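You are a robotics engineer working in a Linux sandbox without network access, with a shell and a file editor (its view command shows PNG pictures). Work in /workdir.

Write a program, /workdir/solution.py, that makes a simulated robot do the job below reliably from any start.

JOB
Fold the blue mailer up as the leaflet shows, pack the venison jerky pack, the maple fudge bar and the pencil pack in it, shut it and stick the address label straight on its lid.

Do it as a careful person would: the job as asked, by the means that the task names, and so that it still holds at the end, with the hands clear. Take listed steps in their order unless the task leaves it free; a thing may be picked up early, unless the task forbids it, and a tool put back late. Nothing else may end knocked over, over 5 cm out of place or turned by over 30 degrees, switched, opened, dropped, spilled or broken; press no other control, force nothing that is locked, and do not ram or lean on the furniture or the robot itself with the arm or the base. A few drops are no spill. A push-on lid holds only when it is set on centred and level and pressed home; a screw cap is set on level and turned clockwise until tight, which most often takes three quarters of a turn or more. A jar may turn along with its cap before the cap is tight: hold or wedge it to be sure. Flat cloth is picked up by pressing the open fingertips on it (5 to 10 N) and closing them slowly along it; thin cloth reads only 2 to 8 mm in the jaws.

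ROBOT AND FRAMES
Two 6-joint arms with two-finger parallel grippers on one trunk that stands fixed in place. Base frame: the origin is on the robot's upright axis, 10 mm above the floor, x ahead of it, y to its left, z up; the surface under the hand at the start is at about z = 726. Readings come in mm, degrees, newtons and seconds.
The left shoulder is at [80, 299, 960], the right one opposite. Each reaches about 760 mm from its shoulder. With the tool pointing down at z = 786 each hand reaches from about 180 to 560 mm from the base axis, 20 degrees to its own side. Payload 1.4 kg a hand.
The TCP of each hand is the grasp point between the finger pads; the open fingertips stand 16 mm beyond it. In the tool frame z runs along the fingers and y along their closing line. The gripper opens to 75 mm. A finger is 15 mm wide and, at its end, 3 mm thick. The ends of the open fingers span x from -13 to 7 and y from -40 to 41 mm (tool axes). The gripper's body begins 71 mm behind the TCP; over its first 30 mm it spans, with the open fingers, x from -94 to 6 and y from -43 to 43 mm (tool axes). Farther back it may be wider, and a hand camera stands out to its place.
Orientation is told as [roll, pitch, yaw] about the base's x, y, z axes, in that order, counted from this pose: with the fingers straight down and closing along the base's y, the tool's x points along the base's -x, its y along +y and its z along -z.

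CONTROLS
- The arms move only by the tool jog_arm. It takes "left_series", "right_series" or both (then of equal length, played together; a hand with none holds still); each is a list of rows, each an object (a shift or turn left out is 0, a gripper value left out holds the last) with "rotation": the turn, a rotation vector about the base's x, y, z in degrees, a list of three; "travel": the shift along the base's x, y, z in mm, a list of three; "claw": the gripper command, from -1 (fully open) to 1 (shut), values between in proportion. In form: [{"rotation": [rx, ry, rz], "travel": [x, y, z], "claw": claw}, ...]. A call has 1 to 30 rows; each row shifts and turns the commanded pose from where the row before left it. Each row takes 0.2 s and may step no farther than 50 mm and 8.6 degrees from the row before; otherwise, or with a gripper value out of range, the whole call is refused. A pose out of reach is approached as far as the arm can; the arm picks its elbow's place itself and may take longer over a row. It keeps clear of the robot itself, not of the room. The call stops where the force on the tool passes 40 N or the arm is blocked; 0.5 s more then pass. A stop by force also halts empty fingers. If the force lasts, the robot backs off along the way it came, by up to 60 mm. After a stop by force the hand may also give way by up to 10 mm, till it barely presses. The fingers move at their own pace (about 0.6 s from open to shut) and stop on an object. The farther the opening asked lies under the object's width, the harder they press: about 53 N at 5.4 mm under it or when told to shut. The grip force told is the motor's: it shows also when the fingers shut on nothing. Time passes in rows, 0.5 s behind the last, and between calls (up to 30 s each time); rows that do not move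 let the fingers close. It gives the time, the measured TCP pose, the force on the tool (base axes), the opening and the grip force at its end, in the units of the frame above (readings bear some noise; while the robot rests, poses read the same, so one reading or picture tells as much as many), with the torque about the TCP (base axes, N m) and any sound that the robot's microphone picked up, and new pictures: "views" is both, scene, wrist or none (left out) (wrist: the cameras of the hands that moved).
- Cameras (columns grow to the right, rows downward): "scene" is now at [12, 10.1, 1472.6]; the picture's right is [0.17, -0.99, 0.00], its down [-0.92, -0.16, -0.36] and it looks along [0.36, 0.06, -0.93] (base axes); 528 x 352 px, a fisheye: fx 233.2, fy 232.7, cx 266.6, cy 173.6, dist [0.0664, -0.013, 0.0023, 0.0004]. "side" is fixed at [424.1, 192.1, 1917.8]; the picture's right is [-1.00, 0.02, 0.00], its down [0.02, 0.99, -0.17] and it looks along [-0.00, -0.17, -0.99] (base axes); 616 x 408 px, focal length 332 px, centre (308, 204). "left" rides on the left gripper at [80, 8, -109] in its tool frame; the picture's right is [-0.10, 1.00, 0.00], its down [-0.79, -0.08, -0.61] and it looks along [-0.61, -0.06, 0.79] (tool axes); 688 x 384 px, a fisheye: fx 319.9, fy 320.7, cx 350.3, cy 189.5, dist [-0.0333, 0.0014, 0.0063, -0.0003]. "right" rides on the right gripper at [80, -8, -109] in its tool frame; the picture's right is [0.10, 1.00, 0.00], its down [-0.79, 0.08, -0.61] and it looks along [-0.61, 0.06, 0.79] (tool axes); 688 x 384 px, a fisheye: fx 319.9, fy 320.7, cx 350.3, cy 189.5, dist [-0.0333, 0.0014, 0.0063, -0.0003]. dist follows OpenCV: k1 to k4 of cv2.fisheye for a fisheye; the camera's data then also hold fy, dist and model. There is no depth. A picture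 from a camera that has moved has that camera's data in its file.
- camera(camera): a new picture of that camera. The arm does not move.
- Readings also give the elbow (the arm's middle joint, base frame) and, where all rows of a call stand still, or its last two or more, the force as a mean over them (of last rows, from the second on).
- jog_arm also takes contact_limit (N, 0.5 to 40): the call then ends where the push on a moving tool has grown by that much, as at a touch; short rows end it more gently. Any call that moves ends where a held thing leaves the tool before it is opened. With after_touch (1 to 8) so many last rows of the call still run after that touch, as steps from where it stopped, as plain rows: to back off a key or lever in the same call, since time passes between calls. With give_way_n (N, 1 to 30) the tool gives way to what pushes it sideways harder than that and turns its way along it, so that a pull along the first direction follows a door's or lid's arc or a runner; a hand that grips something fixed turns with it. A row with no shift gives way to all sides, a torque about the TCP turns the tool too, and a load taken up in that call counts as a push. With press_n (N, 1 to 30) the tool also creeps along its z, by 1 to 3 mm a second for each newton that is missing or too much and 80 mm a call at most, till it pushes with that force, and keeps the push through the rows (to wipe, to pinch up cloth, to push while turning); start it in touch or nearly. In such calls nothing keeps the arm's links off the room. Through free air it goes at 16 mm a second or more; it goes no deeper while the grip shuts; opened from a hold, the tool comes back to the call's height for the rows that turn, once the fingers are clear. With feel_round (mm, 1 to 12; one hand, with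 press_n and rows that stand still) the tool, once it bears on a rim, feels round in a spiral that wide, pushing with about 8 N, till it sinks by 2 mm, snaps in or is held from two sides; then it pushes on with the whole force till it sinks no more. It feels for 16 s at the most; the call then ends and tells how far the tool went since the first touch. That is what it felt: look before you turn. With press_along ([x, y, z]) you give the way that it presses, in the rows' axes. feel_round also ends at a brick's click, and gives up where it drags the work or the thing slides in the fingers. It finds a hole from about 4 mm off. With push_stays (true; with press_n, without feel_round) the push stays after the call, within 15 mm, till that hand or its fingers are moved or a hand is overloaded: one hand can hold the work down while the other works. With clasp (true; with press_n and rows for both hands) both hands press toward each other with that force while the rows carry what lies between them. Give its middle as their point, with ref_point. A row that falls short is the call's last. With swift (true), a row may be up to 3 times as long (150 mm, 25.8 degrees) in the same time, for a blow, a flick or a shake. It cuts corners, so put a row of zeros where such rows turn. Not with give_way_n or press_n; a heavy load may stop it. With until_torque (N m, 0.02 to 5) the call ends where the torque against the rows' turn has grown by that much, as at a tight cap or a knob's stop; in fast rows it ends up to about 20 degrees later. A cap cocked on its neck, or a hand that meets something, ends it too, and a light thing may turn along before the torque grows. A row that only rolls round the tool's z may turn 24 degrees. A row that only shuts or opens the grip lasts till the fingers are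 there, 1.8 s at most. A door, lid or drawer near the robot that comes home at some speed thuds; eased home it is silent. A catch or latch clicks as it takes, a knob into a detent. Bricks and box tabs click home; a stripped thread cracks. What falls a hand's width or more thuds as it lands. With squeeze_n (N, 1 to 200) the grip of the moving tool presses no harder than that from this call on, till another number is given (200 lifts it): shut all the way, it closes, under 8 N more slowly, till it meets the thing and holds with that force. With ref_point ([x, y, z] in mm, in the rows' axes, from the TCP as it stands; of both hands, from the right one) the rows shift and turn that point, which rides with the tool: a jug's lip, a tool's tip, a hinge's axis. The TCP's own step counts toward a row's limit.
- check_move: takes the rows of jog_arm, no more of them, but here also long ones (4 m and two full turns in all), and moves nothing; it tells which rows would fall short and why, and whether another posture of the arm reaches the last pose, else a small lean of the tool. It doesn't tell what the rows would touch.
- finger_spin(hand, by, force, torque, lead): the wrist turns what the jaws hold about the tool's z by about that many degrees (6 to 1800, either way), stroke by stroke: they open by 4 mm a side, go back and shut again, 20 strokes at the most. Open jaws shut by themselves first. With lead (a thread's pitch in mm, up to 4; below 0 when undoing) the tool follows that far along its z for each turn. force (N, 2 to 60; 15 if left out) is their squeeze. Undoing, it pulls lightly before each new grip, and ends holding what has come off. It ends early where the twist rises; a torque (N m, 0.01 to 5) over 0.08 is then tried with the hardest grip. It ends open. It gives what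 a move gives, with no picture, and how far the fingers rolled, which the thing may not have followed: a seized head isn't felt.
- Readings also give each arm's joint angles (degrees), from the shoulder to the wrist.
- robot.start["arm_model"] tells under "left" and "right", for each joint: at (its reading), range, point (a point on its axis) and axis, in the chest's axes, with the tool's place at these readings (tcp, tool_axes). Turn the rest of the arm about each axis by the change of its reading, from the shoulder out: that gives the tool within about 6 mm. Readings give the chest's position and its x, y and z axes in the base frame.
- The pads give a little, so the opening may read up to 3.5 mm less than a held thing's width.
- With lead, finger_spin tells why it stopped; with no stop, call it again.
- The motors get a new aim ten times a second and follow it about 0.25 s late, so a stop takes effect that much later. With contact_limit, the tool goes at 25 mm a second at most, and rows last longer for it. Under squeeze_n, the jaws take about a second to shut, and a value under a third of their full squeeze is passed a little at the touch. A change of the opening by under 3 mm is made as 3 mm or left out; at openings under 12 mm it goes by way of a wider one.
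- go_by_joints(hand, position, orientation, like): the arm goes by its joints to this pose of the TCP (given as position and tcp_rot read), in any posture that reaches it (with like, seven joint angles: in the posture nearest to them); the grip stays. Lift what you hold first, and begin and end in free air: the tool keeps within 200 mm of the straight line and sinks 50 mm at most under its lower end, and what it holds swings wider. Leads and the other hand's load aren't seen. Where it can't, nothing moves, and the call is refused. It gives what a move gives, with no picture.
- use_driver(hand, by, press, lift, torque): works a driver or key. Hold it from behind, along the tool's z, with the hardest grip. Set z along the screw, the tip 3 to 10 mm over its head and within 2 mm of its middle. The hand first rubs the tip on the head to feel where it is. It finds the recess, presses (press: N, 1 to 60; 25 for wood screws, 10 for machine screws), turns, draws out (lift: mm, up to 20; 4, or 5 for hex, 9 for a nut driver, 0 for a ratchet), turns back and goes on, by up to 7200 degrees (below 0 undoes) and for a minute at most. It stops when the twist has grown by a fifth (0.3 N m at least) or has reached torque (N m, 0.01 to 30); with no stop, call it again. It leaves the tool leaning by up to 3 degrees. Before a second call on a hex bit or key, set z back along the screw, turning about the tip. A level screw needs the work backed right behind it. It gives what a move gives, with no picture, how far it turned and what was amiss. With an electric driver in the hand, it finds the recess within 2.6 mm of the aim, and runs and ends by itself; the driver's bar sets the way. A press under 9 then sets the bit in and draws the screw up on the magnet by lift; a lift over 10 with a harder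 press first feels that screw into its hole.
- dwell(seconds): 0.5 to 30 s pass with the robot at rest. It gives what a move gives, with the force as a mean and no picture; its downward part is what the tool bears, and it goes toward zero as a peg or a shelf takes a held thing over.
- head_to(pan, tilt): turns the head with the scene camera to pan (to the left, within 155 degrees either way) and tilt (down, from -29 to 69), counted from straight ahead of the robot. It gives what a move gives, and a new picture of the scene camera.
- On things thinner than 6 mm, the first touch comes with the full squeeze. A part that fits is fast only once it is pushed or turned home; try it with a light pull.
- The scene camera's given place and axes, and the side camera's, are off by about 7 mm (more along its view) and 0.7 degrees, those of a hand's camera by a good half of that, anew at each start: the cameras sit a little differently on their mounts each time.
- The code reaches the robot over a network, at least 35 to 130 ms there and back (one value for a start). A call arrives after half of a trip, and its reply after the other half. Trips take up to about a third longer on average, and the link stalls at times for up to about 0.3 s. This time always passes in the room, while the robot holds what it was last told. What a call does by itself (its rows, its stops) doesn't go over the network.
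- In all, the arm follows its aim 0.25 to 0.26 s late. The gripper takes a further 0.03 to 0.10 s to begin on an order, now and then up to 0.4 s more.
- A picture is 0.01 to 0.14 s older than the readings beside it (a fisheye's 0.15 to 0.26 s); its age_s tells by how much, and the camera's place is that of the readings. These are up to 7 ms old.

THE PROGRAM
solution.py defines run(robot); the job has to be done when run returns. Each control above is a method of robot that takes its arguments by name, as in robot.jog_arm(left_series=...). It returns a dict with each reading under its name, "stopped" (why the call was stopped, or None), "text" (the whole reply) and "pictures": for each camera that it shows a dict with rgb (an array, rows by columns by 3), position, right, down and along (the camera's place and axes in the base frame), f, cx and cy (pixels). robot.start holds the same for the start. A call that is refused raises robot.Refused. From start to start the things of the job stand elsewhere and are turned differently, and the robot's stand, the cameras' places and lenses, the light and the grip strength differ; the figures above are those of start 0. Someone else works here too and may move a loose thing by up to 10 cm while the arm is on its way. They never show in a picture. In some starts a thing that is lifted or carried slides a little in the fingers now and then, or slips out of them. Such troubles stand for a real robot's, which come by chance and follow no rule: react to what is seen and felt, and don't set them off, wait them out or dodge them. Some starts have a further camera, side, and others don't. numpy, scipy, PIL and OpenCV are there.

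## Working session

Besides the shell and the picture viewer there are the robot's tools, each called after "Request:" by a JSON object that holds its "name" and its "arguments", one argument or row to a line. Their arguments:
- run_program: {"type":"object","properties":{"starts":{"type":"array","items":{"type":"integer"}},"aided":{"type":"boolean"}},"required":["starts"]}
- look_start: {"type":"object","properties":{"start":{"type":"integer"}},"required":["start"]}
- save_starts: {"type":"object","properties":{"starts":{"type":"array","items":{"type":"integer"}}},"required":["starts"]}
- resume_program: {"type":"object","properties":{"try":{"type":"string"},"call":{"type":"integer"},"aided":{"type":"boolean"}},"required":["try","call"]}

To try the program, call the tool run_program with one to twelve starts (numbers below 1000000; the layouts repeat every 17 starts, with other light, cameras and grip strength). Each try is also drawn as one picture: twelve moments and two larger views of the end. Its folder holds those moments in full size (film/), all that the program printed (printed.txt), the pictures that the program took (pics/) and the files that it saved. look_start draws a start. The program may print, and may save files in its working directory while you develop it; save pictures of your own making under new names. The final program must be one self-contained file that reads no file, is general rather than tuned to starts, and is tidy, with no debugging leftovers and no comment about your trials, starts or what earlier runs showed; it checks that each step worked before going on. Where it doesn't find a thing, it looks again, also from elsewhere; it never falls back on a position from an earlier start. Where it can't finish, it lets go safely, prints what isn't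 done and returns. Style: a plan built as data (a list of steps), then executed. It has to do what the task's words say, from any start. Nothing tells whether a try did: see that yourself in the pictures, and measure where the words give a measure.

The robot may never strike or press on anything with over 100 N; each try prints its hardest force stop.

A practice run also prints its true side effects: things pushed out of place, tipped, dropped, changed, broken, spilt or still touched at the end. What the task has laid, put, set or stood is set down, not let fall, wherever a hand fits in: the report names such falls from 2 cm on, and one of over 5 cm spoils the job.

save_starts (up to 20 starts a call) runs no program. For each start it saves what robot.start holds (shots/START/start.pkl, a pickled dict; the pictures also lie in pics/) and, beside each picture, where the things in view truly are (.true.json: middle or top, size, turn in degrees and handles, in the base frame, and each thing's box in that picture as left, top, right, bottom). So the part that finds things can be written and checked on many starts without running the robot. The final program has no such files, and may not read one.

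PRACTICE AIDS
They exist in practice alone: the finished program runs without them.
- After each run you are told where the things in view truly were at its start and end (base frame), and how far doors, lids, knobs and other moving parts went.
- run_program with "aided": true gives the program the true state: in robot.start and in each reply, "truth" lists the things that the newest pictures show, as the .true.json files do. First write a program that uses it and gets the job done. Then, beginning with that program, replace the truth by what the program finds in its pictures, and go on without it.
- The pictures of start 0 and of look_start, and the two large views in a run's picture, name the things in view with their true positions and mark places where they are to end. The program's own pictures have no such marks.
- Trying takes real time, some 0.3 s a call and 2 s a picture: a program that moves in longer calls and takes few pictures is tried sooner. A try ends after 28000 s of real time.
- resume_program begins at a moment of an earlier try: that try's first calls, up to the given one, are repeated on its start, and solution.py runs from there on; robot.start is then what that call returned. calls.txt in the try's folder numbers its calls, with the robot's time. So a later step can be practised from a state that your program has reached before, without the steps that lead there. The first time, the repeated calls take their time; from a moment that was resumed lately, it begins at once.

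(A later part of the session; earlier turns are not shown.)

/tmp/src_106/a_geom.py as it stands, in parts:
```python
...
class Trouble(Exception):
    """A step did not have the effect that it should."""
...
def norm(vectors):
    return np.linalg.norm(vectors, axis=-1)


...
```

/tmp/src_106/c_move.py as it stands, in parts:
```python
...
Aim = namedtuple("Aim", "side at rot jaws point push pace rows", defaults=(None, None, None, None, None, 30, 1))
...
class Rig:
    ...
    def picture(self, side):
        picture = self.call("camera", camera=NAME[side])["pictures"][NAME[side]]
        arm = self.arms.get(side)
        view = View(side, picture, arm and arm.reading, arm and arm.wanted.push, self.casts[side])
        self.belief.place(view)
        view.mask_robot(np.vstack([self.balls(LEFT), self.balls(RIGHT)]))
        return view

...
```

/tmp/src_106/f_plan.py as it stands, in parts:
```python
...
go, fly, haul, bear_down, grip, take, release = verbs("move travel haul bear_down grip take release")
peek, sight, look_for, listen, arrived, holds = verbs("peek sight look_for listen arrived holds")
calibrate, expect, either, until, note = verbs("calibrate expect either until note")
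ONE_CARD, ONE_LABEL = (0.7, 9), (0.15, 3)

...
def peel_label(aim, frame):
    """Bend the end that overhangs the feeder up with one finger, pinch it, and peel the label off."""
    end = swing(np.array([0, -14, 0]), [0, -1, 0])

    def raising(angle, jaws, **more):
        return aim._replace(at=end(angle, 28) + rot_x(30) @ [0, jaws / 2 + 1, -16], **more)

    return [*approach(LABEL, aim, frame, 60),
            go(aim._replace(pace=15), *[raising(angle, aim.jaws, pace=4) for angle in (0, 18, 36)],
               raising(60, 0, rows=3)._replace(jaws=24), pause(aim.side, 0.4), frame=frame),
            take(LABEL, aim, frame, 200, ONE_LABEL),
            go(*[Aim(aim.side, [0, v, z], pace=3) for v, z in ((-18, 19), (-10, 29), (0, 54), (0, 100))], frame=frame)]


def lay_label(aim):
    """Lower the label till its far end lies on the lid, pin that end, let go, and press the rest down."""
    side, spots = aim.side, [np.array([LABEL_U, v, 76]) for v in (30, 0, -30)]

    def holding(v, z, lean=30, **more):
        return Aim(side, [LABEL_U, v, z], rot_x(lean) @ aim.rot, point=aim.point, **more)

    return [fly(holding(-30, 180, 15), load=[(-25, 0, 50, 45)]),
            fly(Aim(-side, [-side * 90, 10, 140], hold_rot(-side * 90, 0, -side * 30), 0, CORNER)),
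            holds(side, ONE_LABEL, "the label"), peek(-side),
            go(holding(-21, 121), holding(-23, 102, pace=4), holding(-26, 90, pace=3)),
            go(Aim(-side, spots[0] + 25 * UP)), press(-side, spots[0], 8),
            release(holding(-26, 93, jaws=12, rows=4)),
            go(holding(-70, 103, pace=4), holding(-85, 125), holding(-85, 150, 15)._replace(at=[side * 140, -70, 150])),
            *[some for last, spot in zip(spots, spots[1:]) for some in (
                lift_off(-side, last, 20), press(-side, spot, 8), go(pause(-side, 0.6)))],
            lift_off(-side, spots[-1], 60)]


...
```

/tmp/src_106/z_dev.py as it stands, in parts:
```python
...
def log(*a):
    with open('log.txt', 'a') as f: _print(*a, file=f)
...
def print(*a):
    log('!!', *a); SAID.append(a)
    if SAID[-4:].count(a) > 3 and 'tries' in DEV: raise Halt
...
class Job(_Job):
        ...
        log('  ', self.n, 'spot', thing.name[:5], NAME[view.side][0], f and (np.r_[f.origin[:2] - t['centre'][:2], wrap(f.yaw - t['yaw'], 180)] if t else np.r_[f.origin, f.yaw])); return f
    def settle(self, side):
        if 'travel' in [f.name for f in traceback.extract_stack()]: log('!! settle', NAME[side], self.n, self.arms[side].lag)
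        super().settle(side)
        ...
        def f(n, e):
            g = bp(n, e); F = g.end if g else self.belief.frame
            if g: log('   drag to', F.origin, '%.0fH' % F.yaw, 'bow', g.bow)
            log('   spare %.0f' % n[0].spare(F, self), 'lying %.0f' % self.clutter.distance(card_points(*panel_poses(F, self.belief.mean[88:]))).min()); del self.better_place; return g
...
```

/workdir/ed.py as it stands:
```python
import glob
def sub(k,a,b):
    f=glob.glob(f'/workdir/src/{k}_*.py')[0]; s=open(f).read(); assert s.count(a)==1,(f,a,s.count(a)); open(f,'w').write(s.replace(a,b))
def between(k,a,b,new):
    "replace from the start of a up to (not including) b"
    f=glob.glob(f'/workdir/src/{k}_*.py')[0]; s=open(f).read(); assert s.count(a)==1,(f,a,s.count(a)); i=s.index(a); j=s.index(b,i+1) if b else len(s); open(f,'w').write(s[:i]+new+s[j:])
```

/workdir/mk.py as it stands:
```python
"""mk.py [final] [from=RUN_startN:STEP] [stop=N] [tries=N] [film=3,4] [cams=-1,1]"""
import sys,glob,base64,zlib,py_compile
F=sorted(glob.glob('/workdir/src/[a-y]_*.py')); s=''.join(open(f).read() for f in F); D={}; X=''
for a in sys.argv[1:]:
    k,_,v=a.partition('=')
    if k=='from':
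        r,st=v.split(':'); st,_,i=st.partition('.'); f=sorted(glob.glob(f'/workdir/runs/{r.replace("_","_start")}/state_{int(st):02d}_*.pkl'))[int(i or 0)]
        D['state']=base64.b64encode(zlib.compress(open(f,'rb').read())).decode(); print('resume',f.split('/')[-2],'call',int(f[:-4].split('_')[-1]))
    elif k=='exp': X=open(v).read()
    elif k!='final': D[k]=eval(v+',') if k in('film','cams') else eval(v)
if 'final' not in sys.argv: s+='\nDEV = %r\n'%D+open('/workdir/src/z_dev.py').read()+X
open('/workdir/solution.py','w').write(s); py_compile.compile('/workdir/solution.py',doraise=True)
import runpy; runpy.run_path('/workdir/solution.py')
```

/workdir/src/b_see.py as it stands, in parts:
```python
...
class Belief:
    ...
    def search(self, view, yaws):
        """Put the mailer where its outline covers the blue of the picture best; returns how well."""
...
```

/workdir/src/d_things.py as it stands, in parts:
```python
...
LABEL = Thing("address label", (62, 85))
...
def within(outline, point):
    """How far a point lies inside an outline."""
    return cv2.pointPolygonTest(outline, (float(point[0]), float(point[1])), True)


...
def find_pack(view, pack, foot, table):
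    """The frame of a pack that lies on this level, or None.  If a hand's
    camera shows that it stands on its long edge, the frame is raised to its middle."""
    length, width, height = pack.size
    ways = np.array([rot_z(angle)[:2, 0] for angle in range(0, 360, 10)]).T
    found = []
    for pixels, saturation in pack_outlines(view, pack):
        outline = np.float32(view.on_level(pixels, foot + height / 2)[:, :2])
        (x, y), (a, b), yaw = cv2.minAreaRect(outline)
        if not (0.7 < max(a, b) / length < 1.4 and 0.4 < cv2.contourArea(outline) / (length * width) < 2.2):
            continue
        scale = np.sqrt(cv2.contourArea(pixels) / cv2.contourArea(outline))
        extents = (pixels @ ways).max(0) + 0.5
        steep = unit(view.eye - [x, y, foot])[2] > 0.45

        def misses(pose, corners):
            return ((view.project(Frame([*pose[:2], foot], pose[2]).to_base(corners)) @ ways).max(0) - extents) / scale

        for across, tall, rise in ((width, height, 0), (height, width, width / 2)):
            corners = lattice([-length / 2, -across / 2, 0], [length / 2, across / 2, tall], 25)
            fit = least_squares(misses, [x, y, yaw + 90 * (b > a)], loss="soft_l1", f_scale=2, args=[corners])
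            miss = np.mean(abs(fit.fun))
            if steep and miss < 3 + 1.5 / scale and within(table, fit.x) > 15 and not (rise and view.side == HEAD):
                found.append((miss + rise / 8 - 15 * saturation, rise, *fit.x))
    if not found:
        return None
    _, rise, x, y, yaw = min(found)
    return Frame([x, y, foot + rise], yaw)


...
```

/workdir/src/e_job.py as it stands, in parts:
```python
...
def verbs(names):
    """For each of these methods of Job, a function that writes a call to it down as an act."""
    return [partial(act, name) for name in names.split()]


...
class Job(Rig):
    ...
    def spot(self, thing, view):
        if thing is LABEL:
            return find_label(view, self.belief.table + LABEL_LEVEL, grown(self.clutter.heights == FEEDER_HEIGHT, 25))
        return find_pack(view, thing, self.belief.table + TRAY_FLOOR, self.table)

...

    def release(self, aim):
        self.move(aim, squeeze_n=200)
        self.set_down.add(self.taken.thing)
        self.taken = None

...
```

Request:
{"name": "save_starts", "arguments": {
  "starts": [5100,5101,5102,5103,5104,5105,5106,5107,5108,5109,5110,5111,5112,5113,5114,5115,5116,5117,5118,5119]
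}}

```text
shots/5100: start.pkl, pics/000_scene.true.json, pics/000_right.true.json, pics/000_left.true.json, pics/000_side.true.json
shots/5101: start.pkl, pics/000_scene.true.json, pics/000_right.true.json, pics/000_left.true.json, pics/000_side.true.json
shots/5102: start.pkl, pics/000_scene.true.json, pics/000_right.true.json, pics/000_left.true.json, pics/000_side.true.json
shots/5103: start.pkl, pics/000_scene.true.json, pics/000_right.true.json, pics/000_left.true.json, pics/000_side.true.json
shots/5104: start.pkl, pics/000_scene.true.json, pics/000_right.true.json, pics/000_left.true.json, pics/000_side.true.json
shots/5105: start.pkl, pics/000_scene.true.json, pics/000_right.true.json, pics/000_left.true.json, pics/000_side.true.json
shots/5106: start.pkl, pics/000_scene.true.json, pics/000_right.true.json, pics/000_left.true.json, pics/000_side.true.json
shots/5107: start.pkl, pics/000_scene.true.json, pics/000_right.true.json, pics/000_left.true.json, pics/000_side.true.json
shots/5108: start.pkl, pics/000_scene.true.json, pics/000_right.true.json, pics/000_left.true.json, pics/000_side.true.json
shots/5109: start.pkl, pics/000_scene.true.json, pics/000_right.true.json, pics/000_left.true.json, pics/000_side.true.json
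shots/5110: start.pkl, pics/000_scene.true.json, pics/000_right.true.json, pics/000_left.true.json, pics/000_side.true.json
shots/5111: start.pkl, pics/000_scene.true.json, pics/000_right.true.json, pics/000_left.true.json, pics/000_side.true.json
shots/5112: start.pkl, pics/000_scene.true.json, pics/000_right.true.json, pics/000_left.true.json, pics/000_side.true.json
shots/5113: start.pkl, pics/000_scene.true.json, pics/000_right.true.json, pics/000_left.true.json, pics/000_side.true.json
shots/5114: start.pkl, pics/000_scene.true.json, pics/000_right.true.json, pics/000_left.true.json, pics/000_side.true.json
shots/5115: start.pkl, pics/000_scene.true.json, pics/000_right.true.json, pics/000_left.true.json, pics/000_side.true.json
shots/5116: start.pkl, pics/000_scene.true.json, pics/000_right.true.json, pics/000_left.true.json, pics/000_side.true.json
shots/5117: start.pkl, pics/000_scene.true.json, pics/000_right.true.json, pics/000_left.true.json, pics/000_side.true.json
shots/5118: start.pkl, pics/000_scene.true.json, pics/000_right.true.json, pics/000_left.true.json, pics/000_side.true.json
shots/5119: start.pkl, pics/000_scene.true.json, pics/000_right.true.json, pics/000_left.true.json, pics/000_side.true.json
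```

Request:
{"name": "save_starts", "arguments": {
  "starts": [5120,5121,5122,5123,5124,5125,5126,5127,5128,5129,5130,5131,5132,5133,5134,5135,5136,5137,5138,5139]
}}

```text
shots/5120: start.pkl, pics/000_scene.true.json, pics/000_right.true.json, pics/000_left.true.json, pics/000_side.true.json
shots/5121: start.pkl, pics/000_scene.true.json, pics/000_right.true.json, pics/000_left.true.json, pics/000_side.true.json
shots/5122: start.pkl, pics/000_scene.true.json, pics/000_right.true.json, pics/000_left.true.json, pics/000_side.true.json
shots/5123: start.pkl, pics/000_scene.true.json, pics/000_right.true.json, pics/000_left.true.json, pics/000_side.true.json
shots/5124: start.pkl, pics/000_scene.true.json, pics/000_right.true.json, pics/000_left.true.json, pics/000_side.true.json
shots/5125: start.pkl, pics/000_scene.true.json, pics/000_right.true.json, pics/000_left.true.json, pics/000_side.true.json
shots/5126: start.pkl, pics/000_scene.true.json, pics/000_right.true.json, pics/000_left.true.json, pics/000_side.true.json
shots/5127: start.pkl, pics/000_scene.true.json, pics/000_right.true.json, pics/000_left.true.json, pics/000_side.true.json
shots/5128: start.pkl, pics/000_scene.true.json, pics/000_right.true.json, pics/000_left.true.json, pics/000_side.true.json
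shots/5129: start.pkl, pics/000_scene.true.json, pics/000_right.true.json, pics/000_left.true.json, pics/000_side.true.json
shots/5130: start.pkl, pics/000_scene.true.json, pics/000_right.true.json, pics/000_left.true.json, pics/000_side.true.json
shots/5131: start.pkl, pics/000_scene.true.json, pics/000_right.true.json, pics/000_left.true.json, pics/000_side.true.json
shots/5132: start.pkl, pics/000_scene.true.json, pics/000_right.true.json, pics/000_left.true.json, pics/000_side.true.json
shots/5133: start.pkl, pics/000_scene.true.json, pics/000_right.true.json, pics/000_left.true.json, pics/000_side.true.json
shots/5134: start.pkl, pics/000_scene.true.json, pics/000_right.true.json, pics/000_left.true.json, pics/000_side.true.json
shots/5135: start.pkl, pics/000_scene.true.json, pics/000_right.true.json, pics/000_left.true.json, pics/000_side.true.json
shots/5136: start.pkl, pics/000_scene.true.json, pics/000_right.true.json, pics/000_left.true.json, pics/000_side.true.json
shots/5137: start.pkl, pics/000_scene.true.json, pics/000_right.true.json, pics/000_left.true.json, pics/000_side.true.json
shots/5138: start.pkl, pics/000_scene.true.json, pics/000_right.true.json, pics/000_left.true.json, pics/000_side.true.json
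shots/5139: start.pkl, pics/000_scene.true.json, pics/000_right.true.json, pics/000_left.true.json, pics/000_side.true.json
```

Request:
{"name": "save_starts", "arguments": {
  "starts": [5140,5141,5142,5143,5144,5145,5146,5147,5148,5149,5150,5151,5152,5153,5154,5155,5156,5157,5158,5159]
}}

```text
shots/5140: start.pkl, pics/000_scene.true.json, pics/000_right.true.json, pics/000_left.true.json, pics/000_side.true.json
shots/5141: start.pkl, pics/000_scene.true.json, pics/000_right.true.json, pics/000_left.true.json, pics/000_side.true.json
shots/5142: start.pkl, pics/000_scene.true.json, pics/000_right.true.json, pics/000_left.true.json, pics/000_side.true.json
shots/5143: start.pkl, pics/000_scene.true.json, pics/000_right.true.json, pics/000_left.true.json, pics/000_side.true.json
shots/5144: start.pkl, pics/000_scene.true.json, pics/000_right.true.json, pics/000_left.true.json, pics/000_side.true.json
shots/5145: start.pkl, pics/000_scene.true.json, pics/000_right.true.json, pics/000_left.true.json, pics/000_side.true.json
shots/5146: start.pkl, pics/000_scene.true.json, pics/000_right.true.json, pics/000_left.true.json, pics/000_side.true.json
shots/5147: start.pkl, pics/000_scene.true.json, pics/000_right.true.json, pics/000_left.true.json, pics/000_side.true.json
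shots/5148: start.pkl, pics/000_scene.true.json, pics/000_right.true.json, pics/000_left.true.json, pics/000_side.true.json
shots/5149: start.pkl, pics/000_scene.true.json, pics/000_right.true.json, pics/000_left.true.json, pics/000_side.true.json
shots/5150: start.pkl, pics/000_scene.true.json, pics/000_right.true.json, pics/000_left.true.json, pics/000_side.true.json
shots/5151: start.pkl, pics/000_scene.true.json, pics/000_right.true.json, pics/000_left.true.json, pics/000_side.true.json
shots/5152: start.pkl, pics/000_scene.true.json, pics/000_right.true.json, pics/000_left.true.json, pics/000_side.true.json
shots/5153: start.pkl, pics/000_scene.true.json, pics/000_right.true.json, pics/000_left.true.json, pics/000_side.true.json
shots/5154: start.pkl, pics/000_scene.true.json, pics/000_right.true.json, pics/000_left.true.json, pics/000_side.true.json
shots/5155: start.pkl, pics/000_scene.true.json, pics/000_right.true.json, pics/000_left.true.json, pics/000_side.true.json
shots/5156: start.pkl, pics/000_scene.true.json, pics/000_right.true.json, pics/000_left.true.json, pics/000_side.true.json
shots/5157: start.pkl, pics/000_scene.true.json, pics/000_right.true.json, pics/000_left.true.json, pics/000_side.true.json
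shots/5158: start.pkl, pics/000_scene.true.json, pics/000_right.true.json, pics/000_left.true.json, pics/000_side.true.json
shots/5159: start.pkl, pics/000_scene.true.json, pics/000_right.true.json, pics/000_left.true.json, pics/000_side.true.json
```

```bash
cd /workdir && sed -n 1,14p src/f_plan.py && cat > /tmp/e1.py <<'E'
from ed import *
sub('d','within(table, fit.x) > 15','within(table, fit.x) > 35')
sub('f','''            take(LABEL, aim, frame, 200, ONE_LABEL),
            go(*[Aim(aim.side, [0, v, z], pace=3) for v, z in ((-18, 19), (-10, 29), (0, 54), (0, 100))], frame=frame)]
''','''            take(LABEL, aim, frame, 200, ONE_LABEL),
            go(*[Aim(aim.side, [0, v, z], pace=3) for v, z in ((-18, 19), (-10, 29), (0, 54), (0, 100))], frame=frame),
            came_along()]
''')
sub('f','''            holds(side, ONE_LABEL, "the label"), peek(-side),
''','''            peek(-side),
''')
sub('f','(0.7, 9), (0.15, 3)','(0.7, 9), (0, 3)')
sub('e','''    def release(self, aim):''','''    def came_along(self):
        """The jaws may read nothing on a thin thing; a look at the place that it was taken from tells then."""
        thing, aim, frame = self.taken
        seen = self.arms[aim.side].opening < 0.05 and self.spot(thing, self.picture(aim.side))
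        if seen and norm(seen.origin - frame.origin) < 20:
            self.taken = None
            raise Trouble(f"the {thing.name} has stayed where it was")

    def release(self, aim):''')
E
./py /tmp/e1.py
cat > /tmp/survey.py <<'E'
import cv2,numpy as np,glob,re,pickle,os
np.set_printoptions(precision=2,suppress=True,linewidth=200)
D={}
for d in sorted(glob.glob('/workdir/runs/*_start*'))[::-1]+glob.glob('/workdir/shots/*'):
    n=int(re.search(r'(\d+)$',d)[1])
    if all(os.path.exists(f'{d}/pics/000_{c}.png') for c in('left','right','scene')):
        if 'runs' in d and n<17: continue
        D[n]=d
print(len(D)); R={}
for n,d in sorted(D.items()):
    for c in('left','scene','right'):
        raw=cv2.imread(f'{d}/pics/000_{c}.png')[...,::-1].astype(np.float32); im=cv2.GaussianBlur(raw,(0,0),1)
        b=np.arctanh((im[...,2]-im[...,0])/(im[...,2]+im[...,0]+20)); t=np.sort(b.ravel())[-1000]-0.15
        _,L,S,_=cv2.connectedComponentsWithStats(np.uint8(b>t)); m=L==1+S[1:,4].argmax()
        if t<-0.08 or m.sum()<1200: continue
        e=cv2.erode(np.uint8(m),np.ones((7,7)))>0
        if e.sum()<300: continue
        col=np.median(im[e],0); ring=(cv2.dilate(np.uint8(m),np.ones((21,21)))>0)&~(cv2.dilate(np.uint8(m),np.ones((9,9)))>0)
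        grain=np.median(abs(raw-im)[e][:,1])/col[1]*100
        g=lambda x:np.hypot(*np.gradient(x[...,0])); rim=(cv2.dilate(np.uint8(m),np.ones((3,3)))>0)&~e
        sharp=np.percentile(g(raw)[rim],95)/np.percentile(g(cv2.GaussianBlur(raw,(0,0),2))[rim],95)
        R[n,c[0]]=[np.median(b[e]),np.log(col[1]/np.sqrt(col[0]*col[2])),col[1],np.percentile(im[ring][:,2],70),grain,sharp]
for kind in('s','lr'):
    K=[k for k in R if k[1] in kind]; A=np.array([R[k] for k in K])
    for i,name in enumerate('blue green level table grain sharp'.split()):
        o=np.argsort(A[:,i]); f=lambda I:' '.join('%d%s:%.3g'%(*K[j],A[j,i]) for j in I)
        print(kind,name,'med %.2f'%np.median(A[:,i]),'| low',f(o[:5]),'| high',f(o[-5:]))
E
./py /tmp/survey.py
```

```text
# ---------------------------------------------------------------- the acts of each step

go, fly, haul, bear_down, grip, take, release = verbs("move travel haul bear_down grip take release")
peek, sight, look_for, listen, arrived, holds = verbs("peek sight look_for listen arrived holds")
calibrate, expect, either, until, note = verbs("calibrate expect either until note")
ONE_CARD, ONE_LABEL = (0.7, 9), (0.15, 3)


def pause(side, seconds):
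    return Aim(side, rows=round(5 * seconds))


301
s blue med 0.32 | low 5014s:0.207 5023s:0.22 5038s:0.231 67s:0.238 2025s:0.24 | high 5102s:0.403 5069s:0.404 3019s:0.405 5016s:0.406 9s:0.413
s green med 0.02 | low 5126s:-0.0351 2007s:-0.0173 3028s:-0.0156 2001s:-0.0153 2042s:-0.0151 | high 5158s:0.0539 82s:0.0563 13s:0.0564 2016s:0.0598 5027s:0.0604
s level med 114.14 | low 5083s:71 2046s:71.1 2031s:78.9 1016s:80.1 5022s:80.6 | high 2032s:156 1s:157 5035s:160 3032s:165 5060s:173
s table med 155.37 | low 2046s:94.5 5083s:101 2025s:108 1018s:111 5116s:116 | high 3032s:209 1s:212 2032s:216 5060s:230 5035s:230
s grain med 0.70 | low 5050s:0.436 2041s:0.445 3032s:0.446 2000s:0.451 5070s:0.457 | high 5112s:1.28 2031s:1.29 68s:1.39 2061s:1.41 3028s:1.44
s sharp med 2.09 | low 1016s:1.65 5031s:1.73 3033s:1.74 19s:1.76 2029s:1.76 | high 5115s:2.66 0s:2.72 5060s:2.75 5035s:2.76 1s:3.03
lr blue med 0.33 | low 3033r:0.127 5084l:0.223 5014l:0.231 5014r:0.235 5038r:0.237 | high 3021r:0.406 2040r:0.408 5003l:0.418 2029l:0.42 11l:0.448
lr green med 0.02 | low 3033r:-0.0479 2007r:-0.0275 5108r:-0.0119 5116l:-0.0108 2012l:-0.0103 | high 4r:0.0571 5073r:0.0595 1l:0.0604 2013r:0.0614 11l:0.0618
lr level med 116.65 | low 2001r:65.7 2052r:67.1 60r:72.4 5061r:74.5 2031r:77.5 | high 5115l:160 5015l:165 5092r:169 2039l:176 2003r:179
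lr table med 160.80 | low 2052r:92.3 60r:97.7 2001r:99.1 5061r:106 2025r:108 | high 5092r:226 5120l:231 2003r:234 5015l:241 2039l:253
lr grain med 0.64 | low 5013r:0.332 19r:0.336 5084l:0.336 3007l:0.34 5044l:0.353 | high 80r:1.39 2001l:1.41 40r:1.43 2002l:1.43 2046l:1.47
lr sharp med 1.71 | low 5069l:1.34 2018l:1.38 2033r:1.38 5091l:1.39 2031l:1.4 | high 39l:2.66 5106l:2.75 5037l:2.81 5115l:2.98 67l:3.05
```

```bash
cd /workdir && cat > /tmp/e1.py <<'E'
from ed import *
sub('f','''peek, sight, look_for, listen, arrived, holds = verbs("peek sight look_for listen arrived holds")''','''peek, sight, look_for, listen, arrived, holds, came_along = verbs("peek sight look_for listen arrived holds came_along")''')
sub('z','''    def settle(self, side):''','''    def came_along(self):
        a = self.arms[self.taken.aim.side]; log('!! label width', a.opening); a.opening = 0; super().came_along()
    def settle(self, side):''')
E
./py /tmp/e1.py; python3 mk.py tries=7
```

```text
(no output)
```

Request:
{"name": "run_program", "arguments": {
  "starts": [3029,3032,3033,5060,5035,5014,5083,5092,5015,5120],
  "aided": true
}}

```text
start 3029: the program ran to its end; ended at 920 s after 469 calls; force stops 0; side effects: none; picture: runs/117_start3029/film.png
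truly, at the start (base frame, mm): blue mailer middle [375.0, 26.0, 732.0], turned -102.0 degrees; venison jerky pack middle [339.0, 407.0, 742.0], turned -55.0 degrees; blue mailer inside top [379.0, 25.0, 733.0], turned -102.0 degrees; maple fudge bar middle [406.0, 450.0, 742.0], turned -57.0 degrees; pencil pack middle [473.0, 494.0, 742.0], turned -59.0 degrees; address label middle [373.0, -387.0, 805.0], turned -59.0 degrees; blue mailer front wall middle [282.0, 47.0, 732.0], turned to 0.0 degrees (shut 90.0, open 0.0); blue mailer right front ear middle [257.0, -72.0, 732.0], turned to -0.0 degrees (shut 90.0, open 0.0); blue mailer right outer wall middle [346.0, -106.0, 732.0], turned to -0.0 degrees (shut 90.0, open 0.0); blue mailer left front ear middle [309.0, 165.0, 732.0], turned to -0.0 degrees (shut 90.0, open 0.0); blue mailer right wall top middle [337.0, -144.0, 732.0], turned to 0.0 degrees (shut 90.0, open 0.0); blue mailer left outer wall middle [404.0, 158.0, 732.0], turned to -0.0 degrees (shut 90.0, open 0.0); blue mailer back wall middle [468.0, 6.0, 732.0], turned to -0.0 degrees (shut 90.0, open 0.0); blue mailer right inner wall middle [329.0, -183.0, 732.0], turned to 0.0 degrees (shut 90.0, open 0.0); blue mailer left inner wall middle [421.0, 235.0, 732.0], turned to 0.0 degrees (shut 90.0, open 0.0); blue mailer right back ear middle [441.0, -113.0, 732.0], turned to 0.0 degrees (shut 90.0, open 0.0)
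truly, at the end (base frame, mm): blue mailer middle [422.0, -13.0, 732.0], turned -90.0 degrees; venison jerky pack middle [431.0, -10.0, 741.0], turned 90.0 degrees; blue mailer inside top [426.0, -13.0, 733.0], turned -90.0 degrees; maple fudge bar middle [430.0, -10.0, 757.0], turned 90.0 degrees; pencil pack middle [432.0, -10.0, 773.0], turned 90.0 degrees; address label middle [424.0, -41.0, 804.0], turned -90.0 degrees; label feeder middle [407.0, -365.0, 768.0], turned -59.0 degrees; treat tray middle [406.0, 450.0, 735.0], turned -57.0 degrees; blue mailer left wall top middle [421.0, 82.0, 805.0], turned to 91.3 degrees (shut 90.0, open 0.0); blue mailer right wall top middle [422.0, -109.0, 805.0], turned to 90.4 degrees (shut 90.0, open 0.0); blue mailer left outer wall middle [421.0, 85.0, 768.0], turned to 89.6 degrees (shut 90.0, open 0.0); blue mailer left front ear middle [388.0, 82.0, 767.0], turned to 89.5 degrees (shut 90.0, open 0.0); blue mailer left lid wing middle [423.0, 74.0, 775.0], turned to 88.8 degrees (shut 90.0, open 0.0); blue mailer left inner wall middle [421.0, 78.0, 769.0], turned to 88.5 degrees (shut 90.0, open 0.0); blue mailer left back ear middle [453.0, 82.0, 766.0], turned to 89.5 degrees (shut 90.0, open 0.0); blue mailer right outer wall middle [422.0, -112.0, 768.0], turned to 89.6 degrees (shut 90.0, open 0.0)
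truly, parts that move: blue mailer front wall turns from 90 (shut) to 0 (open) degrees: 0 at the start, 0 to 147.5 on the way, 89.3 at the end; blue mailer right front ear turns from 90 (shut) to 0 (open) degrees: -0 at the start, -28.9 to 143.7 on the way, 89.5 at the end; blue mailer right outer wall turns from 90 (shut) to 0 (open) degrees: -0 at the start, -0 to 90.3 on the way, 89.6 at the end; blue mailer left front ear turns from 90 (shut) to 0 (open) degrees: -0 at the start, -28.9 to 143.9 on the way, 89.5 at the end; blue mailer right wall top turns from 90 (shut) to 0 (open) degrees: 0 at the start, 0 to 99.2 on the way, 90.4 at the end; blue mailer left outer wall turns from 90 (shut) to 0 (open) degrees: -0 at the start, -0 to 90.3 on the way, 89.6 at the end; blue mailer back wall turns from 90 (shut) to 0 (open) degrees: -0 at the start, -0 to 91.1 on the way, 91 at the end; blue mailer right inner wall turns from 90 (shut) to 0 (open) degrees: 0 at the start, 0 to 102 on the way, 89 at the end

start 3032: the program ran to its end; ended at 964 s after 493 calls; force stops 0; side effects: none; picture: runs/117_start3032/film.png
truly, at the start (base frame, mm): blue mailer middle [341.0, -70.0, 746.0], turned -107.0 degrees; venison jerky pack middle [508.0, 330.0, 756.0], turned -39.0 degrees; blue mailer inside top [344.0, -71.0, 747.0], turned -107.0 degrees; maple fudge bar middle [561.0, 390.0, 756.0], turned -41.0 degrees; pencil pack middle [614.0, 450.0, 756.0], turned -43.0 degrees; address label middle [393.0, -436.0, 820.0], turned -71.0 degrees; blue mailer front wall middle [250.0, -42.0, 746.0], turned to -0.0 degrees (shut 90.0, open 0.0); blue mailer right front ear middle [214.0, -158.0, 746.0], turned to -0.0 degrees (shut 90.0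, open 0.0); blue mailer right outer wall middle [300.0, -199.0, 746.0], turned to -0.0 degrees (shut 90.0, open 0.0); blue mailer right wall top middle [288.0, -237.0, 746.0], turned to 0.0 degrees (shut 90.0, open 0.0); blue mailer left front ear middle [287.0, 74.0, 746.0], turned to -0.0 degrees (shut 90.0, open 0.0); blue mailer back wall middle [432.0, -99.0, 746.0], turned to -0.0 degrees (shut 90.0, open 0.0); blue mailer right back ear middle [394.0, -214.0, 746.0], turned to 0.0 degrees (shut 90.0, open 0.0); blue mailer left outer wall middle [381.0, 58.0, 746.0], turned to -0.0 degrees (shut 90.0, open 0.0); blue mailer right inner wall middle [276.0, -274.0, 746.0], turned to 0.0 degrees (shut 90.0, open 0.0); blue mailer left wall top middle [393.0, 96.0, 746.0], turned to 0.0 degrees (shut 90.0, open 0.0)
truly, at the end (base frame, mm): blue mailer middle [452.0, -5.0, 746.0], turned -75.0 degrees; venison jerky pack middle [461.0, -3.0, 755.0], turned -75.0 degrees; blue mailer inside top [456.0, -4.0, 747.0], turned -75.0 degrees; maple fudge bar middle [460.0, -3.0, 771.0], turned -75.0 degrees; pencil pack middle [460.0, -8.0, 787.0], turned -76.0 degrees; address label middle [455.0, -30.0, 818.0], turned -76.0 degrees; label feeder middle [431.0, -422.0, 782.0], turned -71.0 degrees; blue mailer left wall top middle [428.0, 87.0, 819.0], turned to 93.3 degrees (shut 90.0, open 0.0); treat tray middle [561.0, 390.0, 749.0], turned -41.0 degrees; blue mailer right wall top middle [476.0, -97.0, 819.0], turned to 91.1 degrees (shut 90.0, open 0.0); blue mailer left outer wall middle [427.0, 90.0, 783.0], turned to 89.6 degrees (shut 90.0, open 0.0); blue mailer right front ear middle [445.0, -106.0, 781.0], turned to 89.5 degrees (shut 90.0, open 0.0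); blue mailer left back ear middle [458.0, 95.0, 781.0], turned to 89.5 degrees (shut 90.0, open 0.0); blue mailer left lid wing middle [431.0, 80.0, 789.0], turned to 89.1 degrees (shut 90.0, open 0.0); blue mailer left inner wall middle [429.0, 83.0, 783.0], turned to 86.2 degrees (shut 90.0, open 0.0); blue mailer left front ear middle [396.0, 78.0, 781.0], turned to 89.5 degrees (shut 90.0, open 0.0)
truly, parts that move: blue mailer front wall turns from 90 (shut) to 0 (open) degrees: -0 at the start, -0 to 149.6 on the way, 89.3 at the end; blue mailer right front ear turns from 90 (shut) to 0 (open) degrees: -0 at the start, -37.6 to 142.8 on the way, 89.5 at the end; blue mailer right outer wall turns from 90 (shut) to 0 (open) degrees: -0 at the start, -0 to 90.3 on the way, 89.6 at the end; blue mailer right wall top turns from 90 (shut) to 0 (open) degrees: 0 at the start, 0 to 99.2 on the way, 91.1 at the end; blue mailer left front ear turns from 90 (shut) to 0 (open) degrees: -0 at the start, -37.6 to 142.7 on the way, 89.5 at the end; blue mailer back wall turns from 90 (shut) to 0 (open) degrees: -0 at the start, -0 to 91 on the way, 91 at the end; blue mailer right back ear turns from 90 (shut) to 0 (open) degrees: 0 at the start, 0 to 146.3 on the way, 89.5 at the end; blue mailer left outer wall turns from 90 (shut) to 0 (open) degrees: -0 at the start, -0 to 90.3 on the way, 89.6 at the end

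start 3033: the program ran to its end; ended at 1044 s after 506 calls; force stops 0; side effects: none; picture: runs/117_start3033/film.png
truly, at the start (base frame, mm): blue mailer middle [384.0, -113.0, 734.0], turned -109.0 degrees; venison jerky pack middle [284.0, 289.0, 744.0], turned -82.0 degrees; blue mailer inside top [388.0, -114.0, 735.0], turned -109.0 degrees; maple fudge bar middle [363.0, 296.0, 744.0], turned -84.0 degrees; pencil pack middle [443.0, 304.0, 744.0], turned -86.0 degrees; address label middle [378.0, -419.0, 807.0], turned -78.0 degrees; blue mailer left front ear middle [334.0, 32.0, 734.0], turned to -0.0 degrees (shut 90.0, open 0.0); blue mailer front wall middle [294.0, -82.0, 734.0], turned to 0.0 degrees (shut 90.0, open 0.0); blue mailer left inner wall middle [453.0, 90.0, 734.0], turned to 0.0 degrees (shut 90.0, open 0.0); blue mailer left wall top middle [440.0, 52.0, 734.0], turned to 0.0 degrees (shut 90.0, open 0.0); blue mailer left outer wall middle [427.0, 15.0, 734.0], turned to -0.0 degrees (shut 90.0, open 0.0); blue mailer right front ear middle [256.0, -198.0, 734.0], turned to -0.0 degrees (shut 90.0, open 0.0); treat tray middle [363.0, 296.0, 737.0], turned -84.0 degrees; blue mailer right outer wall middle [340.0, -241.0, 734.0], turned to -0.0 degrees (shut 90.0, open 0.0); blue mailer right wall top middle [327.0, -279.0, 734.0], turned to 0.0 degrees (shut 90.0, open 0.0); blue mailer back wall middle [474.0, -144.0, 734.0], turned to -0.0 degrees (shut 90.0, open 0.0)
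truly, at the end (base frame, mm): blue mailer middle [420.0, -16.0, 734.0], turned -89.0 degrees; venison jerky pack middle [428.0, -13.0, 743.0], turned 91.0 degrees; blue mailer inside top [424.0, -16.0, 735.0], turned -89.0 degrees; maple fudge bar middle [430.0, -16.0, 759.0], turned 91.0 degrees; pencil pack middle [428.0, -17.0, 775.0], turned 91.0 degrees; address label middle [415.0, -41.0, 806.0], turned -90.0 degrees; label feeder middle [418.0, -410.0, 770.0], turned -78.0 degrees; treat tray middle [363.0, 296.0, 737.0], turned -84.0 degrees; blue mailer left wall top middle [419.0, 79.0, 806.0], turned to 93.4 degrees (shut 90.0, open 0.0); blue mailer right wall top middle [422.0, -111.0, 807.0], turned to 89.9 degrees (shut 90.0, open 0.0); blue mailer left outer wall middle [419.0, 83.0, 770.0], turned to 89.7 degrees (shut 90.0, open 0.0); blue mailer left front ear middle [386.0, 79.0, 769.0], turned to 89.5 degrees (shut 90.0, open 0.0); blue mailer right outer wall middle [422.0, -114.0, 770.0], turned to 89.6 degrees (shut 90.0, open 0.0); blue mailer left lid wing middle [420.0, 72.0, 777.0], turned to 88.8 degrees (shut 90.0, open 0.0); blue mailer right front ear middle [389.0, -112.0, 769.0], turned to 89.5 degrees (shut 90.0, open 0.0); blue mailer left inner wall middle [419.0, 76.0, 770.0], turned to 86.3 degrees (shut 90.0, open 0.0)
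truly, parts that move: blue mailer left front ear turns from 90 (shut) to 0 (open) degrees: -0 at the start, -24.7 to 144.2 on the way, 89.5 at the end; blue mailer front wall turns from 90 (shut) to 0 (open) degrees: 0 at the start, 0 to 145.6 on the way, 89.4 at the end; blue mailer left inner wall turns from 90 (shut) to 0 (open) degrees: 0 at the start, 0 to 109.7 on the way, 86.3 at the end; blue mailer left wall top turns from 90 (shut) to 0 (open) degrees: 0 at the start, 0 to 94 on the way, 93.4 at the end; blue mailer left outer wall turns from 90 (shut) to 0 (open) degrees: -0 at the start, -0 to 90.3 on the way, 89.7 at the end; blue mailer right front ear turns from 90 (shut) to 0 (open) degrees: -0 at the start, -24.7 to 143.4 on the way, 89.5 at the end; blue mailer right outer wall turns from 90 (shut) to 0 (open) degrees: -0 at the start, -0 to 90.3 on the way, 89.6 at the end; blue mailer right wall top turns from 90 (shut) to 0 (open) degrees: 0 at the start, 0 to 99.1 on the way, 89.9 at the end

start 5060: the program ran to its end; ended at 880 s after 451 calls; force stops 0; side effects: none; picture: runs/117_start5060/film.png
truly, at the start (base frame, mm): blue mailer middle [352.0, -4.0, 745.0], turned -89.0 degrees; venison jerky pack middle [437.0, 415.0, 755.0], turned -109.0 degrees; blue mailer inside top [356.0, -4.0, 746.0], turned -89.0 degrees; maple fudge bar middle [512.0, 386.0, 755.0], turned -111.0 degrees; pencil pack middle [586.0, 357.0, 755.0], turned -113.0 degrees; address label middle [381.0, -385.0, 818.0], turned -88.0 degrees; blue mailer front wall middle [256.0, -6.0, 745.0], turned to 0.0 degrees (shut 90.0, open 0.0); blue mailer right front ear middle [260.0, -127.0, 745.0], turned to -0.0 degrees (shut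 90.0, open 0.0); blue mailer right outer wall middle [354.0, -139.0, 745.0], turned to -0.0 degrees (shut 90.0, open 0.0); blue mailer right wall top middle [355.0, -179.0, 745.0], turned to 0.0 degrees (shut 90.0, open 0.0); blue mailer left front ear middle [255.0, 116.0, 745.0], turned to -0.0 degrees (shut 90.0, open 0.0); blue mailer back wall middle [447.0, -2.0, 745.0], turned to -0.0 degrees (shut 90.0, open 0.0); blue mailer right inner wall middle [356.0, -218.0, 745.0], turned to 0.0 degrees (shut 90.0, open 0.0); blue mailer right back ear middle [448.0, -123.0, 745.0], turned to 0.0 degrees (shut 90.0, open 0.0); blue mailer left outer wall middle [349.0, 131.0, 745.0], turned to -0.0 degrees (shut 90.0, open 0.0); blue mailer left wall top middle [348.0, 171.0, 745.0], turned to 0.0 degrees (shut 90.0, open 0.0)
truly, at the end (base frame, mm): blue mailer middle [416.0, -9.0, 745.0], turned -89.0 degrees; venison jerky pack middle [422.0, -9.0, 754.0], turned 91.0 degrees; blue mailer inside top [420.0, -9.0, 746.0], turned -89.0 degrees; maple fudge bar middle [421.0, -11.0, 770.0], turned 91.0 degrees; pencil pack middle [423.0, -10.0, 786.0], turned 91.0 degrees; address label middle [415.0, -35.0, 817.0], turned -90.0 degrees; label feeder middle [422.0, -384.0, 781.0], turned -88.0 degrees; treat tray middle [512.0, 386.0, 748.0], turned -111.0 degrees; blue mailer left wall top middle [415.0, 86.0, 818.0], turned to 90.6 degrees (shut 90.0, open 0.0); blue mailer right wall top middle [418.0, -105.0, 818.0], turned to 92.2 degrees (shut 90.0, open 0.0); blue mailer left outer wall middle [415.0, 89.0, 782.0], turned to 89.6 degrees (shut 90.0, open 0.0); blue mailer right outer wall middle [418.0, -108.0, 782.0], turned to 89.6 degrees (shut 90.0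, open 0.0); blue mailer left front ear middle [382.0, 85.0, 780.0], turned to 89.5 degrees (shut 90.0, open 0.0); blue mailer right front ear middle [385.0, -105.0, 780.0], turned to 89.5 degrees (shut 90.0, open 0.0); blue mailer left lid wing middle [416.0, 78.0, 788.0], turned to 89.1 degrees (shut 90.0, open 0.0); blue mailer left inner wall middle [415.0, 82.0, 782.0], turned to 89.0 degrees (shut 90.0, open 0.0)
truly, parts that move: blue mailer front wall turns from 90 (shut) to 0 (open) degrees: 0 at the start, 0 to 147.7 on the way, 89.3 at the end; blue mailer right front ear turns from 90 (shut) to 0 (open) degrees: -0 at the start, -29.7 to 143.9 on the way, 89.5 at the end; blue mailer right outer wall turns from 90 (shut) to 0 (open) degrees: -0 at the start, -0 to 90.3 on the way, 89.6 at the end; blue mailer right wall top turns from 90 (shut) to 0 (open) degrees: 0 at the start, 0 to 98.8 on the way, 92.2 at the end; blue mailer left front ear turns from 90 (shut) to 0 (open) degrees: -0 at the start, -29.7 to 143.3 on the way, 89.5 at the end; blue mailer back wall turns from 90 (shut) to 0 (open) degrees: -0 at the start, -0 to 91.8 on the way, 91 at the end; blue mailer right inner wall turns from 90 (shut) to 0 (open) degrees: 0 at the start, 0 to 106.2 on the way, 87.2 at the end; blue mailer right back ear turns from 90 (shut) to 0 (open) degrees: 0 at the start, 0 to 148 on the way, 89.5 at the end

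start 5035: the program ran to its end; ended at 1081 s after 510 calls; force stops 0; side effects: none; picture: runs/117_start5035/film.png
truly, at the start (base frame, mm): blue mailer middle [375.0, 26.0, 741.0], turned -102.0 degrees; venison jerky pack middle [339.0, 407.0, 752.0], turned -55.0 degrees; blue mailer inside top [379.0, 25.0, 743.0], turned -102.0 degrees; maple fudge bar middle [406.0, 450.0, 752.0], turned -57.0 degrees; pencil pack middle [473.0, 494.0, 752.0], turned -59.0 degrees; address label middle [373.0, -387.0, 815.0], turned -59.0 degrees; blue mailer front wall middle [282.0, 47.0, 741.0], turned to 0.0 degrees (shut 90.0, open 0.0); blue mailer right front ear middle [257.0, -72.0, 741.0], turned to -0.0 degrees (shut 90.0, open 0.0); blue mailer left inner wall middle [421.0, 235.0, 741.0], turned to 0.0 degrees (shut 90.0, open 0.0); blue mailer right outer wall middle [346.0, -106.0, 741.0], turned to -0.0 degrees (shut 90.0, open 0.0); blue mailer left wall top middle [413.0, 197.0, 741.0], turned to 0.0 degrees (shut 90.0, open 0.0); treat tray middle [406.0, 450.0, 744.0], turned -57.0 degrees; blue mailer left front ear middle [309.0, 165.0, 741.0], turned to -0.0 degrees (shut 90.0, open 0.0); blue mailer right wall top middle [337.0, -144.0, 741.0], turned to 0.0 degrees (shut 90.0, open 0.0); blue mailer left outer wall middle [404.0, 158.0, 741.0], turned to -0.0 degrees (shut 90.0, open 0.0); blue mailer back wall middle [468.0, 6.0, 741.0], turned to -0.0 degrees (shut 90.0, open 0.0)
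truly, at the end (base frame, mm): blue mailer middle [429.0, 30.0, 741.0], turned -76.0 degrees; venison jerky pack middle [437.0, 32.0, 751.0], turned 104.0 degrees; blue mailer inside top [433.0, 31.0, 743.0], turned -76.0 degrees; maple fudge bar middle [435.0, 31.0, 767.0], turned 104.0 degrees; pencil pack middle [436.0, 33.0, 783.0], turned 104.0 degrees; address label middle [434.0, 4.0, 814.0], turned -77.0 degrees; label feeder middle [407.0, -365.0, 777.0], turned -59.0 degrees; treat tray middle [406.0, 450.0, 744.0], turned -57.0 degrees; blue mailer left wall top middle [406.0, 122.0, 814.0], turned to 90.4 degrees (shut 90.0, open 0.0); blue mailer right wall top middle [452.0, -63.0, 814.0], turned to 90.9 degrees (shut 90.0, open 0.0); blue mailer left outer wall middle [405.0, 125.0, 778.0], turned to 89.6 degrees (shut 90.0, open 0.0); blue mailer left back ear middle [437.0, 130.0, 776.0], turned to 89.5 degrees (shut 90.0, open 0.0); blue mailer right front ear middle [420.0, -71.0, 777.0], turned to 89.5 degrees (shut 90.0, open 0.0); blue mailer left lid wing middle [409.0, 115.0, 785.0], turned to 88.9 degrees (shut 90.0, open 0.0); blue mailer left inner wall middle [407.0, 119.0, 779.0], turned to 89.4 degrees (shut 90.0, open 0.0); blue mailer right outer wall middle [453.0, -66.0, 778.0], turned to 89.6 degrees (shut 90.0, open 0.0)
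truly, parts that move: blue mailer front wall turns from 90 (shut) to 0 (open) degrees: 0 at the start, 0 to 147.2 on the way, 89.3 at the end; blue mailer right front ear turns from 90 (shut) to 0 (open) degrees: -0 at the start, -27.9 to 143.3 on the way, 89.5 at the end; blue mailer left inner wall turns from 90 (shut) to 0 (open) degrees: 0 at the start, 0 to 110.2 on the way, 89.4 at the end; blue mailer right outer wall turns from 90 (shut) to 0 (open) degrees: -0 at the start, -0 to 90.3 on the way, 89.6 at the end; blue mailer left wall top turns from 90 (shut) to 0 (open) degrees: 0 at the start, 0 to 93.5 on the way, 90.4 at the end; blue mailer left front ear turns from 90 (shut) to 0 (open) degrees: -0 at the start, -27.9 to 143.6 on the way, 89.5 at the end; blue mailer right wall top turns from 90 (shut) to 0 (open) degrees: 0 at the start, 0 to 99 on the way, 90.9 at the end; blue mailer left outer wall turns from 90 (shut) to 0 (open) degrees: -0 at the start, -0 to 90.3 on the way, 89.6 at the end

start 5014: the program ran to its end; ended at 1013 s after 497 calls; force stops 0; side effects: none; picture: runs/117_start5014/film.png
truly, at the start (base frame, mm): blue mailer middle [315.0, -69.0, 741.0], turned -73.0 degrees; venison jerky pack middle [536.0, 314.0, 752.0], turned 75.0 degrees; blue mailer inside top [319.0, -68.0, 743.0], turned -73.0 degrees; maple fudge bar middle [460.0, 337.0, 752.0], turned 73.0 degrees; pencil pack middle [383.0, 360.0, 752.0], turned 71.0 degrees; address label middle [352.0, -402.0, 815.0], turned -104.0 degrees; blue mailer front wall middle [224.0, -98.0, 741.0], turned to 0.0 degrees (shut 90.0, open 0.0); blue mailer left front ear middle [189.0, 19.0, 741.0], turned to -0.0 degrees (shut 90.0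, open 0.0); blue mailer left outer wall middle [275.0, 60.0, 741.0], turned to -0.0 degrees (shut 90.0, open 0.0); blue mailer back wall middle [406.0, -41.0, 741.0], turned to -0.0 degrees (shut 90.0, open 0.0); blue mailer left wall top middle [263.0, 98.0, 741.0], turned to 0.0 degrees (shut 90.0, open 0.0); blue mailer right front ear middle [261.0, -213.0, 741.0], turned to -0.0 degrees (shut 90.0, open 0.0); blue mailer left back ear middle [369.0, 75.0, 741.0], turned to 0.0 degrees (shut 90.0, open 0.0); blue mailer right outer wall middle [355.0, -198.0, 741.0], turned to -0.0 degrees (shut 90.0, open 0.0); blue mailer left inner wall middle [251.0, 135.0, 741.0], turned to 0.0 degrees (shut 90.0, open 0.0); blue mailer right back ear middle [441.0, -157.0, 741.0], turned to 0.0 degrees (shut 90.0, open 0.0)
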